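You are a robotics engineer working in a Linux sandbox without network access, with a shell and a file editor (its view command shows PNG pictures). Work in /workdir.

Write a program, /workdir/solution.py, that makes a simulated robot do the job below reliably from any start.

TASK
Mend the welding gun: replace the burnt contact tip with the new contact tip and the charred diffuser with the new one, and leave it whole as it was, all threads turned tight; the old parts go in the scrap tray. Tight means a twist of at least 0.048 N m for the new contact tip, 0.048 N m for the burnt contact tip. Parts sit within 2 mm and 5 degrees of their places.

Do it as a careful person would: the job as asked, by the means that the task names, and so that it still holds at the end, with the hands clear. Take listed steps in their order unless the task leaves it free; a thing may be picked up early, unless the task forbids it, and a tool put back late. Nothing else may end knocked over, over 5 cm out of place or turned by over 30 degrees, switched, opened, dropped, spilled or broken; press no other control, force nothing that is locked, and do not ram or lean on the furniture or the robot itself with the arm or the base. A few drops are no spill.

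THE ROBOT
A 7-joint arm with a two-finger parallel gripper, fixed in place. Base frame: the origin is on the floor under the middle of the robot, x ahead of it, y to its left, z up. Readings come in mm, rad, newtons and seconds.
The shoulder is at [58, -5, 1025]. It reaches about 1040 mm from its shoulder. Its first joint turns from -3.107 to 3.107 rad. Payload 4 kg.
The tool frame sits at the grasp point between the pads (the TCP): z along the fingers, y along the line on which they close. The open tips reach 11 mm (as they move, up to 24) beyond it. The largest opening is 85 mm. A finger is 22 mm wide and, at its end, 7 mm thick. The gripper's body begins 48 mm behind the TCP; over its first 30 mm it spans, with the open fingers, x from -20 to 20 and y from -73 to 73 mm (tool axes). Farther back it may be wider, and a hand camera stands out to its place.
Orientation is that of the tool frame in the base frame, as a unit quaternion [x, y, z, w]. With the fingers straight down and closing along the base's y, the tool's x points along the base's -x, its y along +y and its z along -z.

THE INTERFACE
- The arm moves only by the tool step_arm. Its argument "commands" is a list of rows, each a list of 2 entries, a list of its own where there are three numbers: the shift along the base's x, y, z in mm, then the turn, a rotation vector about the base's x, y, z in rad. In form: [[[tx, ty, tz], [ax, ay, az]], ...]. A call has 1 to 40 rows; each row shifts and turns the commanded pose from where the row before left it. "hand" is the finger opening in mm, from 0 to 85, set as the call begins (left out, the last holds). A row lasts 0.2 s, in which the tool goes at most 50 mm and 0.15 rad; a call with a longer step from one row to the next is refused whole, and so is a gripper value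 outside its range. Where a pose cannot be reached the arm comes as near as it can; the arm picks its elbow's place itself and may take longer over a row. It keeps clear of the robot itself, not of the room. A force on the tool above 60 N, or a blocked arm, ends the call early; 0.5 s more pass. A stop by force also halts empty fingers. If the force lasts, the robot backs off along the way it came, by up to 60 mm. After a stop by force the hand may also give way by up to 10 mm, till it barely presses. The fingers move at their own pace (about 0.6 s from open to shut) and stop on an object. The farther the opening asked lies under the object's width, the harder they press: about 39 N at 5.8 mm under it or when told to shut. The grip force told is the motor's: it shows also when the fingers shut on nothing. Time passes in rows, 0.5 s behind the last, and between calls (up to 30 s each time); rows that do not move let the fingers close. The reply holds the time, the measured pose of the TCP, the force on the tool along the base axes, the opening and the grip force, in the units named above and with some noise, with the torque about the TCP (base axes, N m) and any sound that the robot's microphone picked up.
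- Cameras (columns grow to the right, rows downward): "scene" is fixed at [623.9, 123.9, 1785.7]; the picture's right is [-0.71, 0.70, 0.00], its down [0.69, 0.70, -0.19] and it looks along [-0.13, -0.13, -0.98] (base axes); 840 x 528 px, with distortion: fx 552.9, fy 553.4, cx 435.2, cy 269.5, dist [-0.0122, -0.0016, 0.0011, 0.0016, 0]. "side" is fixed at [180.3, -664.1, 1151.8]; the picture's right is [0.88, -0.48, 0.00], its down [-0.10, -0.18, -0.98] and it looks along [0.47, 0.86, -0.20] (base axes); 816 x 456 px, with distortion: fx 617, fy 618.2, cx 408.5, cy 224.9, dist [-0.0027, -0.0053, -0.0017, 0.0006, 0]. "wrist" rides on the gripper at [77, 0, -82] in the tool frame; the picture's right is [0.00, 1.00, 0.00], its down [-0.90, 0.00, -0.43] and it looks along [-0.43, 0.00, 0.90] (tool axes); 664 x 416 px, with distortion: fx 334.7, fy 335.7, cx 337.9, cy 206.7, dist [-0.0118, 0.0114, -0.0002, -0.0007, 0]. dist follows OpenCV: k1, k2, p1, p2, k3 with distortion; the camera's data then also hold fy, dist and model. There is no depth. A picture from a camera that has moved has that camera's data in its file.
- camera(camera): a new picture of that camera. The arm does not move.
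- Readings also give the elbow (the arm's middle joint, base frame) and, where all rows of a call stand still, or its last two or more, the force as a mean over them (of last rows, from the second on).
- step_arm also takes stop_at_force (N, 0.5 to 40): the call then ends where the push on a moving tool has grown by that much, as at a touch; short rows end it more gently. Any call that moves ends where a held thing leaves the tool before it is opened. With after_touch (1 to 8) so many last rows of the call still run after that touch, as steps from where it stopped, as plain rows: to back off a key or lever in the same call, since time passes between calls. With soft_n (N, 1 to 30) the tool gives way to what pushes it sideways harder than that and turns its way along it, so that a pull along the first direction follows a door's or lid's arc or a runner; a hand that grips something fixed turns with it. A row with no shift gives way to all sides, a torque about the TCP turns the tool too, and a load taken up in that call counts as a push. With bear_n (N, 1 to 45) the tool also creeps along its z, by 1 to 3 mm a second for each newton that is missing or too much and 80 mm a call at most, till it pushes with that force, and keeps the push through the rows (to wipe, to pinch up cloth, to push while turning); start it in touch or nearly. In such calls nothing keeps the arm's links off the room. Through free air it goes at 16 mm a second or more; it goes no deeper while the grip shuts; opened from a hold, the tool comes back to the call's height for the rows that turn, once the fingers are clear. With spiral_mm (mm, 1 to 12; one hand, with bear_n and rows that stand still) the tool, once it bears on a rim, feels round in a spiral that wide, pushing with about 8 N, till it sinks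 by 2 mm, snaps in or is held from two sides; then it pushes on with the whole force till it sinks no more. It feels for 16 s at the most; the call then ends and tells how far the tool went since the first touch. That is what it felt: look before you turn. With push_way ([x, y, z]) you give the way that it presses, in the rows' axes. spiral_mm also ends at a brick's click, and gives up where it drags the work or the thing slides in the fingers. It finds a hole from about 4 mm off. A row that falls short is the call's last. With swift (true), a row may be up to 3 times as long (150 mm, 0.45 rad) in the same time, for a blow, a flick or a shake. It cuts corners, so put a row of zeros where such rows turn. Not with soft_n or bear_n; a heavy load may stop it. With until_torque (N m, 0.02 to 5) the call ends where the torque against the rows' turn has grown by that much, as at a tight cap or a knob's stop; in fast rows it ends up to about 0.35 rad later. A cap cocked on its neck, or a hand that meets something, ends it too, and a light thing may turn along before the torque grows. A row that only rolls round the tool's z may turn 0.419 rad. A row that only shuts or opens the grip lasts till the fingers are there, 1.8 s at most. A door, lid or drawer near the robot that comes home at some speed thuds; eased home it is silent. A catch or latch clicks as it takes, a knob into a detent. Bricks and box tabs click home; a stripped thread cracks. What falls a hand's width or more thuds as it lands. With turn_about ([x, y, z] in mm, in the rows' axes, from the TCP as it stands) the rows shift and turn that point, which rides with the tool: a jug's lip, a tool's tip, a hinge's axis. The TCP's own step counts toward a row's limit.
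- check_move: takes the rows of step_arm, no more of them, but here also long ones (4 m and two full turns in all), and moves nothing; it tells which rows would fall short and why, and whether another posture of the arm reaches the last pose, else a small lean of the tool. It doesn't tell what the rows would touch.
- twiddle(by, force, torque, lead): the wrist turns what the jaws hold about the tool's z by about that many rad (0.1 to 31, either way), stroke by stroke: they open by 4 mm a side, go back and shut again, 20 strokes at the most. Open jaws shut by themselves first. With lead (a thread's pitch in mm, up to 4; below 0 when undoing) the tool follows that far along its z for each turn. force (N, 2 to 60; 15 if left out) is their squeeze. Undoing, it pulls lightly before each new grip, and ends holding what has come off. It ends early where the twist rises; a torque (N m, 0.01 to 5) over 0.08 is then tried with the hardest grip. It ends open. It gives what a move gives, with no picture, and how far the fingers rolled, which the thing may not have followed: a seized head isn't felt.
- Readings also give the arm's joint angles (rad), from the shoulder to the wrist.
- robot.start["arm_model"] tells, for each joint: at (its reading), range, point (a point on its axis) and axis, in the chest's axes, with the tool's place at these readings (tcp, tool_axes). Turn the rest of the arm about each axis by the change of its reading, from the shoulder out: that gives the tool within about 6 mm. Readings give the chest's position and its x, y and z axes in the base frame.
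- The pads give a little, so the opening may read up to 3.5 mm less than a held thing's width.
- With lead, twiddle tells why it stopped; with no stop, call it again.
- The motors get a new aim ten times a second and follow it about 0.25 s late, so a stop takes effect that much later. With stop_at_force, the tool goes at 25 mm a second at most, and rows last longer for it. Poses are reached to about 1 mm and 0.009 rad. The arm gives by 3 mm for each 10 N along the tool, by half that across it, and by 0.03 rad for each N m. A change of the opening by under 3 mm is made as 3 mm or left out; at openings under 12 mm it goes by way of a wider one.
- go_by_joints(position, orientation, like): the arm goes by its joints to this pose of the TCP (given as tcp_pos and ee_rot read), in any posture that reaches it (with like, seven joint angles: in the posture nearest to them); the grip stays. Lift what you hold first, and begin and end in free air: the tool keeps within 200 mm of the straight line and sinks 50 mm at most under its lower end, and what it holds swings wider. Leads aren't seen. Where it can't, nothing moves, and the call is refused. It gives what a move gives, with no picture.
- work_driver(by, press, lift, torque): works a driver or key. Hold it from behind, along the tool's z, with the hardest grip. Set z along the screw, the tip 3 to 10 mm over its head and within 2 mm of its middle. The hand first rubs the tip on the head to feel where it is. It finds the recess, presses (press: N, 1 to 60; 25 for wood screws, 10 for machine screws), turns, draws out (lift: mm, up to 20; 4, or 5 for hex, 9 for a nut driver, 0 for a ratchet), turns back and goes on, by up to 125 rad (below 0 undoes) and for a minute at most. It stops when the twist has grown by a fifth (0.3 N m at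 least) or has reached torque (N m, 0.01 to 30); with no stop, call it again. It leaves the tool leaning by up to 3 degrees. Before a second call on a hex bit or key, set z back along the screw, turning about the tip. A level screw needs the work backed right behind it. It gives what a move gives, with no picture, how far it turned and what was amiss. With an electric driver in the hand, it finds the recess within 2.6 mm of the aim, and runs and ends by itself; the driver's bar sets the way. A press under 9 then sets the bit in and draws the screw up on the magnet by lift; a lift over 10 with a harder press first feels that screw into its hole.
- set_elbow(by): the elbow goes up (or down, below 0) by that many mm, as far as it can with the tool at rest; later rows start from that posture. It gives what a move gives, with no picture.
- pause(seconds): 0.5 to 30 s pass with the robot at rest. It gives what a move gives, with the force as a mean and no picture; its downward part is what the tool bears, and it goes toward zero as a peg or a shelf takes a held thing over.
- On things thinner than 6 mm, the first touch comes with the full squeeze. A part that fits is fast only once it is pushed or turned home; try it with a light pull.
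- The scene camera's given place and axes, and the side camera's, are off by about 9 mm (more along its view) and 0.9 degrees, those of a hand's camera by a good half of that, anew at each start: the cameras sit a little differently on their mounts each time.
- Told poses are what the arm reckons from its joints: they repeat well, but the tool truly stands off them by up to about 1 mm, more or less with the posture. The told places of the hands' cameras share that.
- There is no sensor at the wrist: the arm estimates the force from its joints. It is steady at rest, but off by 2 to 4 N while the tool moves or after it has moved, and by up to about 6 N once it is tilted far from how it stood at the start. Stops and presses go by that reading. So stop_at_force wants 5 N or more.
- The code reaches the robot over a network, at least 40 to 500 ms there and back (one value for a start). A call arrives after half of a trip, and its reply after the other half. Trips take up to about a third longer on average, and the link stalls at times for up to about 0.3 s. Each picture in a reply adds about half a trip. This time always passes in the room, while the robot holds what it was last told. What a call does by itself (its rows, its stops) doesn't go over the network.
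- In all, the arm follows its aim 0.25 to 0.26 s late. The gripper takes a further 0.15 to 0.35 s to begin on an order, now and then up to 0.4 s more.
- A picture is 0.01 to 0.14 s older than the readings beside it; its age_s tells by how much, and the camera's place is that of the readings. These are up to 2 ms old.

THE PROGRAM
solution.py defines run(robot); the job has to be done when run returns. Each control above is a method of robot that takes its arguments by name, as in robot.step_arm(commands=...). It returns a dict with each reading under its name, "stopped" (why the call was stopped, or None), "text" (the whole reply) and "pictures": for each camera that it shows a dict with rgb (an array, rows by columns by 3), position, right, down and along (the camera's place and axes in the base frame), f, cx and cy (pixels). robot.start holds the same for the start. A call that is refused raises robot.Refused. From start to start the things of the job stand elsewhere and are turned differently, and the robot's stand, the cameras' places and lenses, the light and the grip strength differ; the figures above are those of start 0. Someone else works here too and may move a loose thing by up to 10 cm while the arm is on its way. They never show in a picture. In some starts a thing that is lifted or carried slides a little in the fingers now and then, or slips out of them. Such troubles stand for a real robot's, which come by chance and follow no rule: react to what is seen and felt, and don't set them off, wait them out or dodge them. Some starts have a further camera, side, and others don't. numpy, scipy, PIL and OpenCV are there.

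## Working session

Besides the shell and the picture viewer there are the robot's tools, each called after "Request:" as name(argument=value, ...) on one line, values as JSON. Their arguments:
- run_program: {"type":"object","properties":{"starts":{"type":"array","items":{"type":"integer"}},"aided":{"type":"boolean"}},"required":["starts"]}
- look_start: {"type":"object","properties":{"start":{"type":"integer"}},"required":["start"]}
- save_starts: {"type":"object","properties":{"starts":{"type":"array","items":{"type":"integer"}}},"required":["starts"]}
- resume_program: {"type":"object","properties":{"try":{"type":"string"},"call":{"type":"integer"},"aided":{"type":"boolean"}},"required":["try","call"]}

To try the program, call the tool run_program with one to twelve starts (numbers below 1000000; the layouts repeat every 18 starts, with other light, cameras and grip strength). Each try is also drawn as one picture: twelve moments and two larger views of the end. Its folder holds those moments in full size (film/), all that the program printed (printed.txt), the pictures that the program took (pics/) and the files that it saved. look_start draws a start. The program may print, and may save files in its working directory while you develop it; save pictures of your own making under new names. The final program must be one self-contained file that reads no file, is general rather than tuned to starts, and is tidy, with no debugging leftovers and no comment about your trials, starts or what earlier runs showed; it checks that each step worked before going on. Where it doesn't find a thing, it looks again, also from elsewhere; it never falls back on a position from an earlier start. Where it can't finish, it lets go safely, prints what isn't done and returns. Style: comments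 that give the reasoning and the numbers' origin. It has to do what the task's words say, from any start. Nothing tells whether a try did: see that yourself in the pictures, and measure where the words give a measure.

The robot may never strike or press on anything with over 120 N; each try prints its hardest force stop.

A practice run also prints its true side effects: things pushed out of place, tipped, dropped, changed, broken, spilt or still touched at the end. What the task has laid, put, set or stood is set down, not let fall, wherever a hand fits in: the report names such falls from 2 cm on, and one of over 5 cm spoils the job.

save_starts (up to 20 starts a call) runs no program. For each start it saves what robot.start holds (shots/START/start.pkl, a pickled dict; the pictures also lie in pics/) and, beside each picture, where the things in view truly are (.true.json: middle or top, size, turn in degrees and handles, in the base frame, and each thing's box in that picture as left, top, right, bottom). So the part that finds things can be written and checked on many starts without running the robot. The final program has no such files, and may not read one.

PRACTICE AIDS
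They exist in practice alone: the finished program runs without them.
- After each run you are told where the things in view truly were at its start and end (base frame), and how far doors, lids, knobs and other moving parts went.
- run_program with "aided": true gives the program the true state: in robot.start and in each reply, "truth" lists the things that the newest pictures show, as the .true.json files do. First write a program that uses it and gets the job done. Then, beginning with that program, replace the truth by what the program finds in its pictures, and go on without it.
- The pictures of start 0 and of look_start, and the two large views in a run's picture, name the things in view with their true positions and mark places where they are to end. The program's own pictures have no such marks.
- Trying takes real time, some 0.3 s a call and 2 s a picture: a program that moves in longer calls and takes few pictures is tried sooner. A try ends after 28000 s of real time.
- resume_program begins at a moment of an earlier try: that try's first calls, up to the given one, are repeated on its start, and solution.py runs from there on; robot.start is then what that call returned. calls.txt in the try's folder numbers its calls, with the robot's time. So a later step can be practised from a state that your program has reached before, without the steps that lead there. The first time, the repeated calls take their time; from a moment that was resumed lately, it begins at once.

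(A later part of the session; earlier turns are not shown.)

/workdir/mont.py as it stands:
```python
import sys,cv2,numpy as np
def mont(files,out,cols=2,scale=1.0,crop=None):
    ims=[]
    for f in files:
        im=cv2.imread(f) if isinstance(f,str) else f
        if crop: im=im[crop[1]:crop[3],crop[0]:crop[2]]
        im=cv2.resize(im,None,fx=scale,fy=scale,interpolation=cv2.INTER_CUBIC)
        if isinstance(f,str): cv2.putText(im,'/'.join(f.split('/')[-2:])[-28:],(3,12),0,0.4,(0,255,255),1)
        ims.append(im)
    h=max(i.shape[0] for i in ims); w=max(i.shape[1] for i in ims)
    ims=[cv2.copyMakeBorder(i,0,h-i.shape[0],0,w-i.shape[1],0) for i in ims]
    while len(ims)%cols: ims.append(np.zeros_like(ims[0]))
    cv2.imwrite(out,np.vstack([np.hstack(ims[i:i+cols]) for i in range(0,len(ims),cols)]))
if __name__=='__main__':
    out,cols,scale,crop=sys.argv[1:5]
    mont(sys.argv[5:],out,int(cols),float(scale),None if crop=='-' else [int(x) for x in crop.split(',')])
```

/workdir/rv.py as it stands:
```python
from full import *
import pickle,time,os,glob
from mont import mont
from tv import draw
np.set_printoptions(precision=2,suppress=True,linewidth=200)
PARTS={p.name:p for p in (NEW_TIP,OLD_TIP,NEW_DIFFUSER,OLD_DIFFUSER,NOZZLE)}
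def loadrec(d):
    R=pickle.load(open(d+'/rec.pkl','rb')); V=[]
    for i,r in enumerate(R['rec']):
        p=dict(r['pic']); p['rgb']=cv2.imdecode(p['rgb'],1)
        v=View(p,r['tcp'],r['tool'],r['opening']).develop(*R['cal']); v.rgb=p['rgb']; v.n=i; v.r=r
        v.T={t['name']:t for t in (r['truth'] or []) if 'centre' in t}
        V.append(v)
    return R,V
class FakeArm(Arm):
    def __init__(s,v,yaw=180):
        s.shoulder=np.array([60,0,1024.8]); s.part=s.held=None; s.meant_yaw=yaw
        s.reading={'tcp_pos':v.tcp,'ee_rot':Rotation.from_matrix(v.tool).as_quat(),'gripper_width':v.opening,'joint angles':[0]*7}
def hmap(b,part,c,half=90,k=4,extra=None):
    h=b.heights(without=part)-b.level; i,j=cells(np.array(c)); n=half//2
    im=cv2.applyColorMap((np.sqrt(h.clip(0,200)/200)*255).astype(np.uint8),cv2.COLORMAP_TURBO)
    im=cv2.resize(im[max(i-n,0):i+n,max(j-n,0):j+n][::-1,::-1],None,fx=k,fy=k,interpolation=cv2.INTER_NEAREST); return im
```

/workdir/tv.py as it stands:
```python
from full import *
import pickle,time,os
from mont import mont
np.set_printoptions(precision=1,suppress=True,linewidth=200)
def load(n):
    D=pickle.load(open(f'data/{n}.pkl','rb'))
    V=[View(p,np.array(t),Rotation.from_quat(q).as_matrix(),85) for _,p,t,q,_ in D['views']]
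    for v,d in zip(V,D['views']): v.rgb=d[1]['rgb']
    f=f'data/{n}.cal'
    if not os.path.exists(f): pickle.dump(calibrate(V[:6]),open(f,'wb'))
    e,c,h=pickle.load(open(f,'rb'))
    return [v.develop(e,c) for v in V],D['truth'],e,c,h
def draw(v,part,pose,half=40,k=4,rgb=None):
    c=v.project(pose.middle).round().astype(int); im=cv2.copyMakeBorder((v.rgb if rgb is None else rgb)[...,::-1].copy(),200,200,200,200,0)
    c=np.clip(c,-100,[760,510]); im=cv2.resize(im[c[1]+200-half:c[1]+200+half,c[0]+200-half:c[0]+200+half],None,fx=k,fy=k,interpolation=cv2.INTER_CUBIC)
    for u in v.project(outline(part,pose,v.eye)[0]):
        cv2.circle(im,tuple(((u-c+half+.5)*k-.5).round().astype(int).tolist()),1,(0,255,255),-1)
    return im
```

```bash
cd /workdir; ls shots/17/pics shots/9/pics; cat > a9.py <<'EOF'
from rv import *
import json
R,V=loadrec('runs/021_start35')
out=[V[26].rgb[...,::-1],V[27].rgb[...,::-1]]
def side(n):
    S=pickle.load(open(f'shots/{n}/start.pkl','rb')); p=S['pictures'].get('side')
    if p is None: return None
    t=[x for x in json.load(open(glob.glob(f'shots/{n}/pics/*side.true.json')[0])) if x.get('name')=='gas nozzle'] if False else None
    return p
ims=[]
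for n in range(18):
    p=side(n)
    if p is None: continue
    D=pickle.load(open(f'data/{n+18}.pkl','rb')); T=D['truth']; T=T if isinstance(T,dict) else {t['name']:t for t in T if 'centre' in t}
    g=np.array(T['gas nozzle']['centre'])+[0,30,-60]; c=(g-p['position'])@np.column_stack([p['right'],p['down'],p['along']])
    u=int(p['cx']+p['f']*c[0]/c[2]); v=int(p['cy']+p['f']*c[1]/c[2])
    im=cv2.copyMakeBorder(p['rgb'][...,::-1],100,100,100,100,0)[v+20:v+180,u+17:u+183]
    print(n,p['position'],c[2]/p['f'])
    ims.append(cv2.resize(im,(332,320),interpolation=cv2.INTER_CUBIC))
cv2.imwrite('v/a.png',np.vstack([np.hstack(out),np.hstack(ims[:4]),np.hstack(ims[4:8])]))
EOF
python3 a9.py
```

```text
shots/17/pics:
000_scene.json
000_scene.png
000_scene.true.json
000_side.json
000_side.png
000_side.true.json
000_wrist.json
000_wrist.png
000_wrist.true.json

shots/9/pics:
000_scene.json
000_scene.png
000_scene.true.json
000_side.json
000_side.png
000_side.true.json
000_wrist.json
000_wrist.png
000_wrist.true.json
0 [ 180.3 -664.1 1151.8] 1.5964794489465157
1 [  46.2 -449.  1200.5] 1.6360743911048357
2 [  -4.  -458.4 1093.3] 1.4033486582880434
3 [ 357.2 -575.7 1202.6] 1.8538450706991358
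4 [ -91.3  754.2 1226. ] 1.9310922315308452
5 [  55.6 -389.2 1142.2] 1.4484948136142626
6 [  79.1 -705.7 1167.7] 1.597628444084279
7 [ 253.7 -674.1 1143.1] 1.37782659643436
8 [ -54.  -747.2 1329.1] 2.1163234846029173
9 [  -5.3 -548.8 1152.8] 1.5239049108589948
10 [ 184.8 -528.9 1178.3] 1.8346792336708355
11 [  24.4 -552.7 1213.3] 1.5316451215559157
12 [  11.2 -318.8 1292.1] 1.7675521522261224
13 [ 280.5  933.2 1229.1] 1.9492764705882353
14 [ 146.1  779.2 1111.3] 1.7100363510575214
15 [-167.3 -773.8 1231.1] 2.0665082171799023
16 [  63.3 -925.4 1396.3] 2.187175802269044
17 [ 704.2  974.4 1171.9] 1.648277508650519
```

View /workdir/v/a.png

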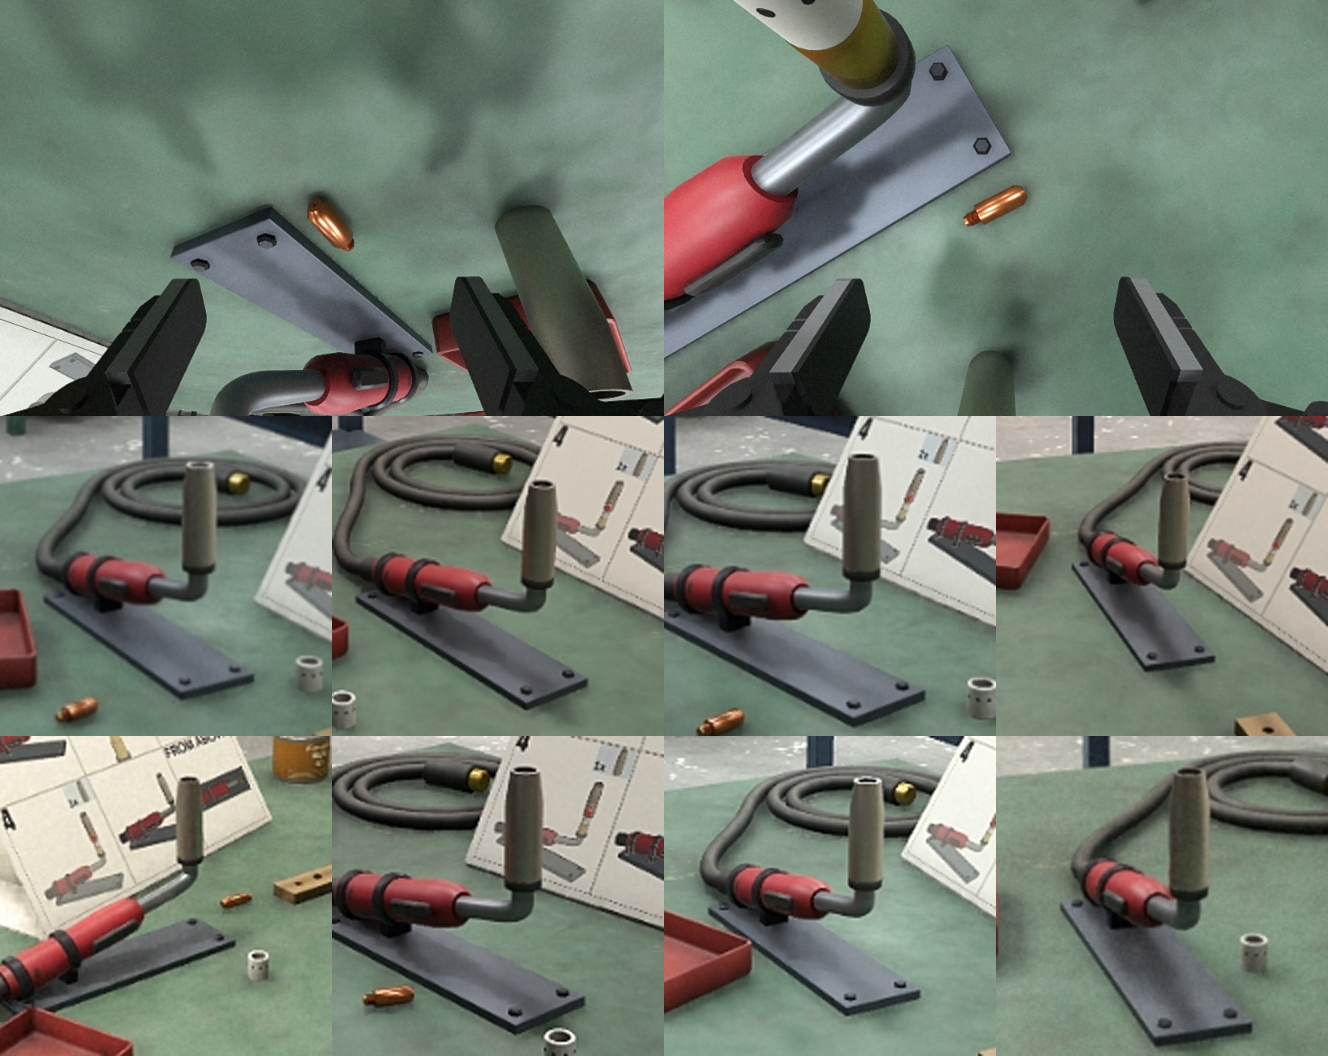

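```bash
cd /workdir && ls && cat mk.sh && wc -l p1.py p2.py p3.py dev.py && cat p1.py
```

```text
a1.py
a2.py
a3.py
a4.py
a5.py
a6.py
a7.py
a8.py
a9.py
cal.py
cal2.py
col.py
data
dev.py
e1.py
e2.py
ed.py
fing.py
fing2.py
full.py
good_017.py
good_021.py
hg.py
lib0.py
mk.sh
mont.py
mounts.pkl
mounts2.pkl
mounts3.pkl
p1.py
p2.py
p3.py
pics
runs
rv.py
shots
solution.py
start0
t1.py
t2.py
t3.py
tv.py
v
x1.py
x2.py
cat p1.py p2.py p3.py > full.py
cat full.py dev.py $1 > solution.py
  404 p1.py
  256 p2.py
  837 p3.py
   78 dev.py
 1575 total
"""Mend the welding gun: swap its contact tip and its diffuser.

The nozzle is pulled off and stood on the bench, the burnt tip is unscrewed and
the charred diffuser lifted off, both into the scrap tray. The new diffuser goes
on, the new tip is stood in its bore and screwed tight, and the nozzle is pressed
home. Everything is found with the hand's camera, which is calibrated first.

Lengths are in mm, angles in degrees unless a name or comment says otherwise.
"""
import contextlib
import functools
import itertools
import math
from dataclasses import dataclass

import cv2
import numpy as np
from scipy.ndimage import binary_opening, distance_transform_edt, label, maximum_filter
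from scipy.optimize import least_squares, minimize
from scipy.spatial.transform import Rotation

UP = np.array([0.0, 0.0, 1.0])


class Trouble(Exception):
    """A step that can't be done; the text says what is amiss."""


# ---------------------------------------------------------------- the things

@dataclass(frozen=True)
class Part:
    """A turned part, measured in close pictures. Its axis runs from foot to head."""
    name: str
    profile: tuple   # (height above the foot, radius) along the outside
    bores: tuple     # radius of the opening in the foot and in the head, 0 for none
    hold: float      # the height at which it is gripped
    seat: float      # how far its foot stands over the bench when it is home on the gun
    travel: float    # how far it has to rise from there to be free of the gun
    started: float   # up to how far over its seat it is properly on, if not yet home
    bare_foot: float   # how much of its foot the fingers must leave free to put it on
    tints: tuple     # its colours, in the terms of View.tint
    spread: tuple    # how far light and sheen move them
    holes: float = 0.0   # height of a ring of holes, where only that tells head from foot

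    @property
    def length(self):
        return self.profile[-1][0]

    @property
    def radius(self):
        return max(r for _, r in self.profile)

    def likeness(self, tints):
        """From 0 to 1, how much each of these tints looks like the part."""
        away = [(((tints - np.float32(t)) / np.float32(self.spread)) ** 2).sum(-1) for t in self.tints]
        return np.exp(-0.5 * np.min(away, 0))


TIP = dict(profile=((0, 3), (8, 3), (8, 6), (30, 6), (33.5, 4.8), (36, 2.8)),
           bores=(0, 0), hold=22, seat=134, travel=8, started=7, bare_foot=6.5)
SLEEVE = dict(profile=((0, 9.5), (22, 9.5)),
              bores=(7, 7), hold=11, seat=118, travel=24, started=4, bare_foot=-12)
NEW_TIP = Part("new contact tip", **TIP, tints=((.58, -.3, -.25),), spread=(.2, .16, .6))
OLD_TIP = Part("burnt contact tip", **TIP, tints=((.26, .09, -1.45),), spread=(.17, .09, .5))
NEW_DIFFUSER = Part("new diffuser", **SLEEVE, tints=((.135, .07, .15),), spread=(.05, .06, .45),
                    holes=13.7)
OLD_DIFFUSER = Part("charred diffuser", **SLEEVE, tints=((.34, -.08, -.95),), spread=(.14, .1, .55))
# The nozzle is dull metal: it mirrors the bench where it stands and the ceiling where it lies.
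NOZZLE = Part("gas nozzle", profile=((0, 12.5), (52, 12.5), (76, 10.5)),
              bores=(10, 8), hold=40, seat=96, travel=74, started=18, bare_foot=0,
              tints=((.025, -.09, -.55), (.09, -.055, -.45), (.15, .0, -.3)), spread=(.05, .045, .25))

THREAD_PITCH = 1.25
TRAY_SIZE, TRAY_WALL, TRAY_FLOOR = (150, 110), 28, 4


@dataclass
class Pose:
    """Where a part is: its middle and the unit vector from its foot to its head."""
    middle: np.ndarray
    axis: np.ndarray
    score: float = 0.0

    @property
    def standing(self):
        return abs(self.axis[2]) > 0.7

    def at(self, part, height):
        """The point of the part's axis at that height above its foot."""
        return self.middle + (height - part.length / 2) * self.axis


def unit(v):
    return v / max(np.linalg.norm(v), 1e-9)


def heading(angle):
    return np.array([math.cos(math.radians(angle)), math.sin(math.radians(angle)), 0.0])


def bearing(v):
    return math.degrees(math.atan2(v[1], v[0]))


# ------------------------------------------------------------------ the hand

def fingertip(opening):
    """How far the tips lie beyond the TCP: they swing on 57 mm links."""
    return math.sqrt(57.15 ** 2 - (opening / 2 - 4.9) ** 2) - 32.6


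def finger_boxes(opening):
    """Pads, finger backs and knuckles as (x, y, z) ranges in the tool frame."""
    y, z = opening / 2, fingertip(opening)
    boxes = [((-11, 11), (y, y + 7), (z - 38, z)),
             ((-8, 8), (y, y + 12), (z - 45, z - 6)),
             ((-18, 18), (y, y + 32), (z - 62, z - 36))]
    return boxes + [(x, (-b, -a), z) for x, (a, b), z in boxes]


# --------------------------------------------------------------------- seeing

GREY = (.14, .11)      # the tint of white and grey things


def log_colour(rgb):
    """log red/green, log blue/green and log brightness: gain and cast only shift these."""
    c = np.log(cv2.GaussianBlur(rgb.astype(np.float32), (0, 0), 0.7) + 4)
    return np.dstack([c[..., 0] - c[..., 1], c[..., 2] - c[..., 1], c.mean(2)])


def sample(image, px):
    """The image's values at pixel positions px[..., 2], zero outside of it."""
    count = px.size // 2
    grid = np.zeros((count // 256 + 1, 256, 2), np.float32)   # remap wants a picture-like map
    grid.reshape(-1, 2)[:count] = px.reshape(-1, 2)
    values = cv2.remap(image, grid, None, cv2.INTER_LINEAR)
    return values.reshape(grid.size // 2, -1)[:count].reshape(px.shape[:-1] + image.shape[2:])


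class View:
    """A picture of the hand's camera with the pose of the tool that took it."""

    LENS_AT = np.array([77.0, 0.0, -82.0])   # the camera's nominal place on the tool

    def __init__(self, picture, tcp, tool, opening):
        self.colour = log_colour(picture["rgb"])
        self.glare = self.colour[..., 2] > math.log(248)
        self.tcp, self.tool, self.opening = tcp, tool, opening
        self.lens = np.array([[picture["f"], 0, picture["cx"]],
                              [0, picture.get("fy", picture["f"]), picture["cy"]], [0, 0, 1]])
        self.dist = np.array(picture.get("dist", np.zeros(5)), float)
        self.told_axes = Rotation.from_matrix(np.column_stack(
            [picture["right"], picture["down"], picture["along"]])).as_matrix()
        self.mount(np.zeros(6))

    def mount(self, error):
        """Take account of the mount's error: a shift in tool axes, a turn (rad) in its own."""
        self.eye = self.tcp + self.tool @ (self.LENS_AT + error[:3])
        self.axes = self.told_axes @ Rotation.from_rotvec(error[3:]).as_matrix()

    def develop(self, error, bench_colour):
        """Work out the tint (colour less the bench's) and which pixels the fingers leave."""
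        self.mount(error)
        self.tint = self.colour - bench_colour.astype(np.float32)
        self.tint[self.glare, :2] = GREY     # the camera's cast is lost where it is dazzled
        self.clear = np.ones(self.tint.shape[:2], np.float32)
        for box in finger_boxes(self.opening):
            corners = self.tcp + np.array(list(itertools.product(*box))) @ self.tool.T
            cv2.fillConvexPoly(self.clear, cv2.convexHull(self.project(corners).astype(np.int32)), 0)
        self.clear = cv2.erode(self.clear, np.ones((7, 7)))
        return self

    def usable(self, in_hand):
        """1 where a part can show: between the pads too, if they are holding it."""
        return np.ones_like(self.clear) if in_hand else self.clear

    def project(self, points):
        c = (points - self.eye) @ self.axes
        depth = np.maximum(c[..., 2], 1.0)
        # Far outside the picture the distortion's polynomial would fold points back in.
        x, y = np.clip(c[..., 0] / depth, -2, 2), np.clip(c[..., 1] / depth, -2, 2)
        k1, k2, p1, p2, k3 = self.dist
        r = x * x + y * y
        g = 1 + r * (k1 + r * (k2 + r * k3))
        u = x * g + 2 * p1 * x * y + p2 * (r + 2 * x * x)
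        v = y * g + 2 * p2 * x * y + p1 * (r + 2 * y * y)
        return np.stack([u * self.lens[0, 0] + self.lens[0, 2],
                         v * self.lens[1, 1] + self.lens[1, 2]], -1)

    def bench(self):
        """1 where the green top shows; the cuts lie half way to grey and to the nozzle's olive."""
        red, blue, light = cv2.split(cv2.blur(self.tint, (3, 3)))
        return ((red < .075) & (red - blue < .085) & (blue < .1) & (light > -1.0)).astype(np.float32)

    def red(self):
        """1 on the red of the tray and the gun's handle; copper and wood lack its blue."""
        red, blue, _ = cv2.split(self.tint)
        return ((red > .4) & (blue > -.02)).astype(np.float32)


def bench_colour(views):
    """The median of the greenish pixels: the top's two ratios sum to -.3, grey's to 0."""
    colours = np.concatenate([v.colour[::4, ::4].reshape(-1, 3) for v in views])
    green = colours[colours[:, 0] + colours[:, 1] < -.16]
    if len(green) < 0.05 * len(colours):
        raise Trouble("no bench in view")
    return np.median(green, 0)


# ---------------------------------------------------------------- calibration

class Matches:
    """Spots that two pictures share; the two rays of each must meet."""

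    def __init__(self, views):
        self.views = views
        spots = [self.spots(v) for v in views]
        rows = []
        for i, j in itertools.combinations(range(len(views)), 2):
            (px, rays_i, looks_i), (_, rays_j, looks_j) = spots[i], spots[j]
            for best, second in cv2.BFMatcher().knnMatch(looks_i, looks_j, k=2):
                if best.distance < 0.8 * second.distance:
                    a, b = best.queryIdx, best.trainIdx
                    rows.append((i, j, px[a], rays_i[a], rays_j[b]))
        self.columns = [np.array(c) for c in zip(*rows)]
        # The told mount is good to some 10 mm at the bench: wider misses are mismatches.
        _, miss, depths, sine = self.meet(np.zeros(6))
        keep = (np.abs(miss) < 12) & (depths.min(0) > 150) & (depths.max(0) < 900) & (sine > .15)
        self.columns = [c[keep] for c in self.columns]

    @staticmethod
    def spots(view):
        """SIFT spots, with the contrast evened out so that the bench's mottle counts too."""
        light = view.colour[..., 2]
        even = 128 + 110 * np.tanh((light - cv2.GaussianBlur(light, (0, 0), 12)) / 0.2)
        sift = cv2.SIFT_create(1500, contrastThreshold=0.015, enable_precise_upscale=True)
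        keys, looks = sift.detectAndCompute(even.astype(np.uint8), None)
        px = np.array([k.pt for k in keys])
        flat = cv2.undistortPoints(px[:, None], view.lens, view.dist)[:, 0]
        return px, np.column_stack([flat, np.ones(len(flat))]), looks

    def meet(self, error):
        """Per match: the point, the rays' miss in pixels, both depths, their angle's sine."""
        for view in self.views:
            view.mount(error)
        i, j, _, a, b = self.columns
        axes = np.array([v.axes for v in self.views])
        eyes = np.array([v.eye for v in self.views])
        a, b = np.einsum("nij,nj->ni", axes[i], a), np.einsum("nij,nj->ni", axes[j], b)
        base, normal = eyes[j] - eyes[i], np.cross(a, b)
        sine = np.linalg.norm(normal, axis=1) + 1e-9
        depths = np.array([(np.cross(base, ray) * normal).sum(1) for ray in (b, a)]) / sine ** 2
        miss = (base * normal).sum(1) / sine * self.views[0].lens[0, 0] / np.hypot(*depths)
        return eyes[i] + depths[0][:, None] * a, miss, depths, sine


def shift_by_pads(views, error):
    """Refine the camera's place on the bright side faces of the wide open pads.

    Far spots fix the camera's turn well but its place only to 2 mm. The pads stand
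    still in the mean of the pictures, and grips are aimed relative to them.
    """
    light = np.mean([v.colour[..., 2] for v in views], 0)
    inside, outside = [], []
    for side in (-1, 1):
        # The face lies at x = 11, |y| from 43.8 to 48.8, and ends at z = -26.3.
        edges = [((43.8, z), (.3, 0)) for z in np.linspace(-24.3, 3.7, 20)]
        edges += [((48.8, z), (-.3, 0)) for z in np.linspace(-24.3, -2.3, 20)]
        edges += [((y, -26.3), (0, .3)) for y in np.linspace(44.5, 48.1, 14)]
        for (y, z), (dy, dz) in edges:
            inside.append((11, side * (y + dy), z + dz))
            outside.append((11, side * (y - dy), z - dz))
    view = views[0]
    view.mount(error)

    def contrast(shifts):
        shifts = np.atleast_2d(shifts)[:, None]
        bright, dark = (sample(light, view.project(view.tcp + (np.array(p) - shifts) @ view.tool.T))
                        for p in (inside, outside))
        return np.tanh((bright - dark) / 0.4).mean(1)

    shifts = np.array(list(itertools.product(np.arange(-4.8, 4.9, 0.4), repeat=3)))
    shift, cost = polish(lambda s: -contrast(s)[0], shifts[contrast(shifts).argmax()], [.3] * 3)
    return shift if cost < -0.4 else np.zeros(3)


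def polish(cost, start, steps):
    """The nearby minimum of cost and its value; steps are the first trial steps."""
    simplex = np.asarray(start, float) + np.vstack([np.zeros(len(steps)), np.diag(steps)])
    best = minimize(cost, start, method="Nelder-Mead",
                    options=dict(initial_simplex=simplex, xatol=0.03, fatol=1e-3, maxfev=250))
    return best.x, best.fun


def calibrate(views):
    """The mount's error, the bench's colour and its rough height, from a sweep of views."""
    colour, matches = bench_colour(views), Matches(views)
    if len(matches.columns[0]) < 60:
        raise Trouble("too little in view to calibrate the camera")
    error = np.zeros(6)
    for scale in (3, 1, 0.5):
        error = least_squares(lambda e: matches.meet(e)[1], error, loss="cauchy", f_scale=scale,
                              x_scale=[1, 1, 1, .003, .003, .003]).x
    for _ in range(2):
        error[:3] += shift_by_pads(views, error)
        error[3:] = least_squares(lambda turn: matches.meet(np.r_[error[:3], turn])[1], error[3:],
                                  loss="cauchy", f_scale=0.5, x_scale=.003).x
    points, miss, _, _ = matches.meet(error)
    first, _, px, _, _ = matches.columns
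    on_bench = np.zeros(len(px), bool)
    for i, view in enumerate(views):
        green = view.develop(error, colour).bench()
        on_bench[first == i] = sample(green, px[first == i]) > 0.5
    heights = points[on_bench & (np.abs(miss) < 1.5), 2]
    if len(heights) < 10:
        raise Trouble("the bench's height can't be made out")
    crowd = (np.abs(heights[:, None] - heights) < 3).sum(1)
    return error, colour, np.median(heights[np.abs(heights - heights[crowd.argmax()]) < 4])


# ------------------------------------------------------------- fitting a part

def outline(part, pose, eye):
    """The edges of a part as seen from eye: points, and the outward direction at each."""
    foot = pose.at(part, 0)
    eye_height = (eye - foot) @ pose.axis
    toward = eye - foot - eye_height * pose.axis
    eye_off = np.linalg.norm(toward)
    toward = unit(toward)
    h, r = np.array([(0, 0), *part.profile, (part.length, 0)], float).T
    dh, dr = np.diff(h), np.diff(r)
    # Each face, the two ends among them, is turned to the eye within this angle of its side.
    graze = np.arccos(((dh * r[:-1] + dr * (eye_height - h[:-1])) / (dh * eye_off + 1e-9)).clip(-1, 1))
    rows = []     # height, radius, angle round the axis (rad), and 1 on a ring

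    def spread(start, end, length):
        count = max(round(length / 2.4), 1)      # a point every 2.4 mm
        return [start + (end - start) * (k + .5) / count for k in range(count)]

    def ring(height, radius, first, last):
        if (last - first) * radius > 1:
            rows.extend((height, radius, a, 1) for a in spread(first, last, (last - first) * radius))

    for i in range(len(dh)):
        if dh[i] and 0 < graze[i] < math.pi:
            rows += [(h[i] + t * dh[i], r[i] + t * dr[i], graze[i], 0) for t in spread(0, 1, dh[i])]
        if i and dr[i - 1] * dh[i] >= dh[i - 1] * dr[i]:
            # A sharp rim shows wherever a face of it does, a soft bend only against the background.
            first, last = sorted(graze[i - 1:i + 1])
            ring(h[i], r[i], first if dh[i] and dh[i - 1] else 0, last)
    ring(0, part.bores[0], 0, graze[0])
    ring(part.length, part.bores[1], 0, graze[-1])
    heights, radii, angles, on_ring = np.vstack([rows, np.multiply(rows, [1, 1, -1, 1])]).T
    radial = np.cos(angles)[:, None] * toward + np.sin(angles)[:, None] * np.cross(pose.axis, toward)
    points = foot + heights[:, None] * pose.axis + radii[:, None] * radial
    normals = np.cross(np.where(on_ring[:, None], np.cross(pose.axis, radial), pose.axis), points - eye)
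    # Seen from the head's side, a tip's shoulder hides some of its thread.
    shoulder = h[r.argmax()]
    share = (shoulder - heights) / np.maximum(eye_height - heights, 1e-6)
    passing = np.linalg.norm(points + share[:, None] * (eye - points) - pose.at(part, shoulder), axis=1)
    shown = (share <= 0) | (share > 1) | (passing > part.radius)
    return points[shown], (normals / np.linalg.norm(normals, axis=1, keepdims=True))[shown]


def edge_score(part, pose, views, shifts=np.zeros((1, 3)), reach=1.0, in_hand=False):
    """From 0 to 1, how clearly the part's outline shows, for each shift of its pose.

    Colours are compared `reach` pixels to either side of the outline.
    """
    total, count = np.zeros(len(shifts)), np.zeros(len(shifts))
    for view in views:
        points, normals = outline(part, pose, view.eye)
        step = normals * reach * ((points - view.eye) @ view.axes[:, 2:]) / view.lens[0, 0]
        points = points + shifts[:, None]
        a, b = view.project(points + step), view.project(points - step)
        usable = view.usable(in_hand)
        seen = np.minimum(sample(usable, a), sample(usable, b)) > 0.99
        # Colour ratios change about half as much across an edge as brightness does.
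        jump = np.linalg.norm((sample(view.tint, a) - sample(view.tint, b)) * (2, 2, 1), axis=-1)
        total += (seen * jump / (jump + 0.3)).sum(1) / seen.shape[1]
        count += seen.mean(1)
    return total / np.maximum(count, 0.7)


def skin(part, pose, eye, heights, angles):
    """Points on a part's side: a row for each height, angles counted from the eye's side."""
    toward = unit(np.cross(pose.axis, np.cross(eye - pose.middle, pose.axis)))
    angles = np.radians(angles)[:, None]
    radial = np.cos(angles) * toward + np.sin(angles) * np.cross(pose.axis, toward)
    heights = np.asarray(heights, float)[:, None, None]
    radii = np.interp(heights, *zip(*part.profile))
    return pose.at(part, heights) + radii * radial


def skin_tints(part, pose, views, in_hand=False):
    """The tints seen on the side of the part, where no finger is in the way."""
    tints = []
    for view in views:
        heights = np.linspace(.25, .85, 7) * part.length
        px = view.project(skin(part, pose, view.eye, heights, [-40, -20, 0, 20, 40]))
        tints.append(sample(view.tint, px)[sample(view.usable(in_hand), px) > .99])
    return np.concatenate(tints)
```

```bash
cd /workdir && cat p2.py
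```

```text
def scored(part, pose, views, in_hand=False):
    """The pose with a score from 0 to 1, which needs both the outline and the colour."""
    tints = skin_tints(part, pose, views, in_hand)
    colour = part.likeness(tints).mean() if len(tints) else 0
    edges = edge_score(part, pose, views, in_hand=in_hand)[0]
    return Pose(pose.middle, pose.axis, edges * math.sqrt(colour))


def hole_depth(part, pose, views):
    """How much darker than their surroundings the spots are where the holes should be."""
    depths = []
    for view in views:
        heights = part.holes + np.array([-2.5, 0, 2.5])
        px = view.project(skin(part, pose, view.eye, heights, np.arange(-48, 49, 4)))
        if sample(view.clear, px).min() > .99:
            below, ring, above = sample(view.tint, px)[..., 2]
            depths.append((np.minimum(below, above) - ring).max())
    return np.mean(depths or [0])


def refine(part, rough, views, span=4.5, rises=(0,)):
    """The best fitting pose within span of a rough one; its height is free among rises."""
    steps = np.arange(-span, span + .1, 1.5)
    shifts = np.array(list(itertools.product(steps, steps, rises)))

    def posed(x):
        axis = rough.axis if rough.standing else heading(bearing(rough.axis) + x[3])
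        return Pose(rough.middle + x[:3], axis)

    turns = [0] if rough.standing else [0, -7, 7]
    coarse = np.array([edge_score(part, posed(np.r_[0, 0, 0, t]), views, shifts, 1.5) for t in turns])
    turn, shift = np.unravel_index(coarse.argmax(), coarse.shape)
    start = np.r_[shifts[shift], turns[turn]]
    free = np.diag([.5, .5, .5, 2])[[True, True, len(rises) > 1, not rough.standing]]
    x, _ = polish(lambda x: -edge_score(part, posed(start + x @ free), views)[0],
                  np.zeros(len(free)), np.ones(len(free)))
    return scored(part, posed(start + x @ free), views)


def either_way(part, rough, views):
    """As refine, for a part that was found by its colour and may be the other way round."""
    one, other = (refine(part, Pose(rough.middle, rough.axis * s), views, span=1.5 * (part.length // 6 + 1))
                  for s in (1, -1))
    if part.holes:
        # A standing part is taken as upright unless the holes speak clearly against it.
        lead = 0.05 if one.standing else 0
        return one if hole_depth(part, one, views) + lead > hole_depth(part, other, views) else other
    return one if one.score + 0.01 * one.standing > other.score else other


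def fit_in_hand(part, expected, view):
    """A held part's pose in the tool frame. Between flat pads it can only slide and pivot."""
    def posed(dx, dz, turn):
        axis = Rotation.from_euler("y", turn, degrees=True).apply(expected.axis)
        return Pose(expected.at(part, part.hold) + [dx, 0, dz] - (part.hold - part.length / 2) * axis, axis)

    def seen(pose):
        return Pose(view.tcp + view.tool @ pose.middle, view.tool @ pose.axis)

    def doubt(dx, dz, turn):
        # One picture shows distance poorly, so a slide has to be borne out by the outline.
        return 0.012 * np.sqrt(0.5 + dx ** 2 + dz ** 2 + (turn / 3) ** 2)

    dx, dz = np.array(list(itertools.product(np.arange(-9, 9.1, 1.0), repeat=2))).T
    shifts = np.column_stack([dx, 0 * dx, dz]) @ view.tool.T
    turns = np.arange(-24, 25, 3)
    coarse = np.array([edge_score(part, seen(posed(0, 0, t)), [view], shifts, 2.0, True) - doubt(dx, dz, t)
                       for t in turns])
    turn, shift = np.unravel_index(coarse.argmax(), coarse.shape)
    x, _ = polish(lambda x: doubt(*x) - edge_score(part, seen(posed(*x)), [view], in_hand=True)[0],
                  [dx[shift], dz[shift], turns[turn]], [.4, .4, 1])
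    pose = posed(*x)
    return Pose(pose.middle, pose.axis, scored(part, seen(pose), [view], True).score)


# ------------------------------------------------------- the bench from above

CELL = 2.0
CORNER = np.array([250.0, -600.0])      # the grid covers all that the arm reaches ahead of it
GRID = CORNER + CELL * np.indices((400, 650)).transpose(1, 2, 0)


def cells(points):
    """The grid indices under these points."""
    index = np.rint((np.asarray(points)[..., :2] - CORNER) / CELL).astype(int)
    return index[..., 0].clip(0, GRID.shape[0] - 1), index[..., 1].clip(0, GRID.shape[1] - 1)


def outside(points, middle, angle, size):
    """How far points lie outside of a turned rectangle; below 0 inside."""
    offset = points[..., :2] - middle[:2]
    return np.maximum(np.abs(offset @ heading(angle)[:2]) - size[0] / 2,
                      np.abs(offset @ heading(angle + 90)[:2]) - size[1] / 2)


def from_above(views, images, height):
    """For each cell at that height, the images' sum and the number of views that see it."""
    points = np.dstack([GRID, np.full(GRID.shape[:2], height)])
    sums = sum(sample(np.dstack([image * view.clear, view.clear]), view.project(points))
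               for view, image in zip(views, images))
    return sums[..., 0], sums[..., 1]


def best_boxes(values, size, angles, area, count):
    """Places in area where a rectangle stands out most: (contrast, middle, angle) for each."""
    band = 3 + size[1] / 6
    reach = int((math.hypot(*size) / 2 + 2 * band) / CELL)
    offsets = CELL * (np.indices((2 * reach + 1,) * 2).transpose(1, 2, 0) - reach)
    contrasts = []
    for angle in angles:
        out = outside(offsets, np.zeros(2), angle, size)
        inside, ring = out < 0, (out > 1) & (out < 1 + band)
        contrasts.append(cv2.filter2D(values, -1, inside / inside.sum() - ring / ring.sum()))
    best, which = np.max(contrasts, 0) * area, np.argmax(contrasts, 0)
    peaks = np.argwhere((best == maximum_filter(best, int(size[0] / CELL))) & (best > 0.04))
    peaks = sorted(map(tuple, peaks), key=lambda cell: -best[cell])[:count]
    return [(best[cell], GRID[cell], angles[which[cell]]) for cell in peaks]


def rough_poses(part, views, level, area, lying=True):
    """Where the views agree on the part's colour and size, standing or lying at that level."""
    # Being unlike bench and tray helps where shade or glare spoil a part's own colour.
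    images = [np.maximum(part.likeness(view.tint), 0.5 * (1 - view.bench() - view.red())) for view in views]

    def agreed(height):
        total, count = from_above(views, images, level + height)
        return total / np.maximum(count, 1.5)

    width = 2 * part.radius
    upright = np.mean([agreed(share * part.length) for share in (.3, .5, .7)], 0)
    poses = [Pose(np.r_[xy, level + part.length / 2], UP)
             for _, xy, _ in best_boxes(upright, (.85 * width, .85 * width), [0], area, 4)]
    if lying:
        flat = best_boxes(agreed(part.radius), (.9 * part.length, width), range(0, 180, 12), area, 4)
        poses += [Pose(np.r_[xy, level + part.radius], heading(angle)) for _, xy, angle in flat]
    return poses


class Bench:
    """What is known of the bench: its level, where it is bare, and how high things stand."""

    def __init__(self, views, level):
        self.level = level
        self.gun = self.tray = None      # each (position, heading) once it is found
        self.parts = {}                  # where each part was last seen or left
        self.bare = np.zeros(GRID.shape[:2], bool)
        self.top = np.zeros(GRID.shape[:2], bool)
        self.update(views)

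    def update(self, views):
        """A cell is bare if any view shows it so, since tall things hide the top behind them."""
        votes, count = from_above(views, [view.bench() for view in views], self.level)
        self.bare = (votes > 0.5) | (self.bare & (count < 1.5))
        patches, _ = label((votes > 0.6 * count) & (count > 1.5) | self.top)
        if patches.any():
            largest = np.argwhere(patches == np.bincount(patches[patches > 0]).argmax())
            hull = cv2.convexHull(largest[:, ::-1].astype(np.int32))
            self.top = cv2.fillConvexPoly(self.top.astype(np.uint8), hull, 1).astype(bool)

    def find_gun(self, nozzle):
        """The gun's plate runs from under the nozzle, 180 mm along its handle."""
        strip = np.array(list(itertools.product(range(40, 180, 5), range(-33, 34, 3))))
        covered = [1 - self.bare[cells(nozzle + strip @ [heading(a), heading(a + 90)])].mean()
                   for a in range(360)]
        self.gun = np.r_[nozzle[:2], self.level], int(np.argmax(covered))

    def find_tray(self, views):
        """Look for the tray; its score is the share of red in its outline, less that round it."""
        total, count = from_above(views, [view.red() for view in views], self.level + TRAY_WALL / 2)
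        found = best_boxes(total / np.maximum(count, 1), TRAY_SIZE, range(0, 180, 5), self.top, 1)
        for score, middle, angle in found:
            # With a part of it out of view, the outline would fit in more ways than one.
            if score > 0.6 and (count[outside(GRID, middle, angle, TRAY_SIZE) < 12] > 0.5).mean() > 0.9:
                self.tray = np.r_[middle, self.level], angle
                return True
        return False

    def seat(self, part):
        return Pose(self.gun[0] + (part.seat + part.length / 2) * UP, UP)

    def on_gun(self, pose):
        offset = pose.middle - self.gun[0]
        return np.hypot(*offset[:2]) < 30 and offset[2] > NOZZLE.seat

    def in_tray(self, pose):
        low = pose.middle[2] < self.level + TRAY_WALL
        return low and outside(pose.middle, *self.tray, TRAY_SIZE) < -5

    def along_gun(self, start, end, width):
        """The cells of a strip along the gun, counted from its nozzle."""
        position, angle = self.gun
        return outside(GRID, position + heading(angle) * (start + end) / 2, angle, (end - start, width)) < 0

    def floors(self):
        """The height of what a part may rest on: the top, the gun's 8 mm plate, the tray."""
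        heights = np.where(self.along_gun(-31, 182, 72), 8.0, 0.0)
        if self.tray:
            heights[outside(GRID, *self.tray, TRAY_SIZE) < 2] = TRAY_FLOOR
        return heights

    def footprint(self, part, pose, margin):
        size = (2 * part.radius if pose.standing else part.length, 2 * part.radius)
        if pose.standing:
            return np.linalg.norm(GRID - pose.middle[:2], axis=2) < part.radius + margin
        return outside(GRID, pose.middle, bearing(pose.axis), size) < margin

    def heights(self, without=None, torch=True):
        """How high things reach in each cell, but for one part and perhaps the gun's torch."""
        heights = self.floors()
        if self.tray:
            heights[np.abs(outside(GRID, *self.tray, TRAY_SIZE) + 2) < 5] = TRAY_WALL
        # The neck and handle lie 85 mm high; the cable comes down behind them.
        for strip in ((-13, 60, 26), (50, 230, 54), (230, 320, 70)):
            heights[self.along_gun(*strip)] = 85
        # Between the robot and the top's edge is only air.
        strange = ~self.bare & (heights == 0) & (GRID[..., 0] > np.percentile(GRID[self.top, 0], 2))
        loose = [(part, pose) for part, pose in self.parts.items() if not self.on_gun(pose)]
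        for part, pose in loose:
            # Two views leave a small hidden patch round a part.
            strange &= ~self.footprint(part, pose, 2 + part.radius / 2)
        strange = binary_opening(strange, np.ones((3, 3)))     # specks are stains or shadows
        # Strange things count as 30 mm high; wide ones rise as steeply as the leaning leaflet.
        heights[strange] = (1.9 * CELL * distance_transform_edt(strange))[strange].clip(30, 280)
        for part, pose in loose:
            if part != without:
                top = pose.middle[2] - self.level + (part.length / 2 if pose.standing else part.radius)
                under = self.footprint(part, pose, 1)
                heights[under] = np.maximum(heights[under], top)
        if torch:
            heights[self.footprint(NOZZLE, self.seat(NOZZLE), 1)] = NOZZLE.seat + NOZZLE.length + 8
        return self.level + heights

    def search(self, part, views, near=None):
        """The part's likely poses on the bench or in the tray, the best first."""
        # The leaflet, which has the parts' pictures on it, is told by its rise and left out.
        tall = self.heights(without=part, torch=False) > self.level + 90
        area = self.top & (CELL * distance_transform_edt(~tall) > 50)
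        area &= np.linalg.norm(GRID, axis=2) < 920      # beyond this no grip reaches
        if near is not None:
            area &= np.linalg.norm(GRID - near[:2], axis=2) < 130
        floors = self.floors()
        poses = [either_way(part, Pose(rough.middle + floors[cells(rough.middle)] * UP, rough.axis), views)
                 for rough in rough_poses(part, views, self.level, area)]
        return sorted(poses, key=lambda pose: -pose.score)

    def free_spot(self, part):
        """An open place to put a part, near the gun but with room for the hand all round."""
        open_top = self.top & self.bare & (self.heights(without=part) <= self.level)
        room = CELL * distance_transform_edt(open_top)
        from_gun = np.linalg.norm(GRID - self.gun[0][:2], axis=2)
        # Room counts up to 80 mm, the hand's half width. The camera sticks out 100 mm.
        merit = 10 * room.clip(0, 80) - np.abs(from_gun - 140)
        merit -= 3 * (np.linalg.norm(GRID, axis=2) - 680).clip(0)    # well within reach
        return np.r_[GRID[np.unravel_index(merit.argmax(), merit.shape)], self.level]
```

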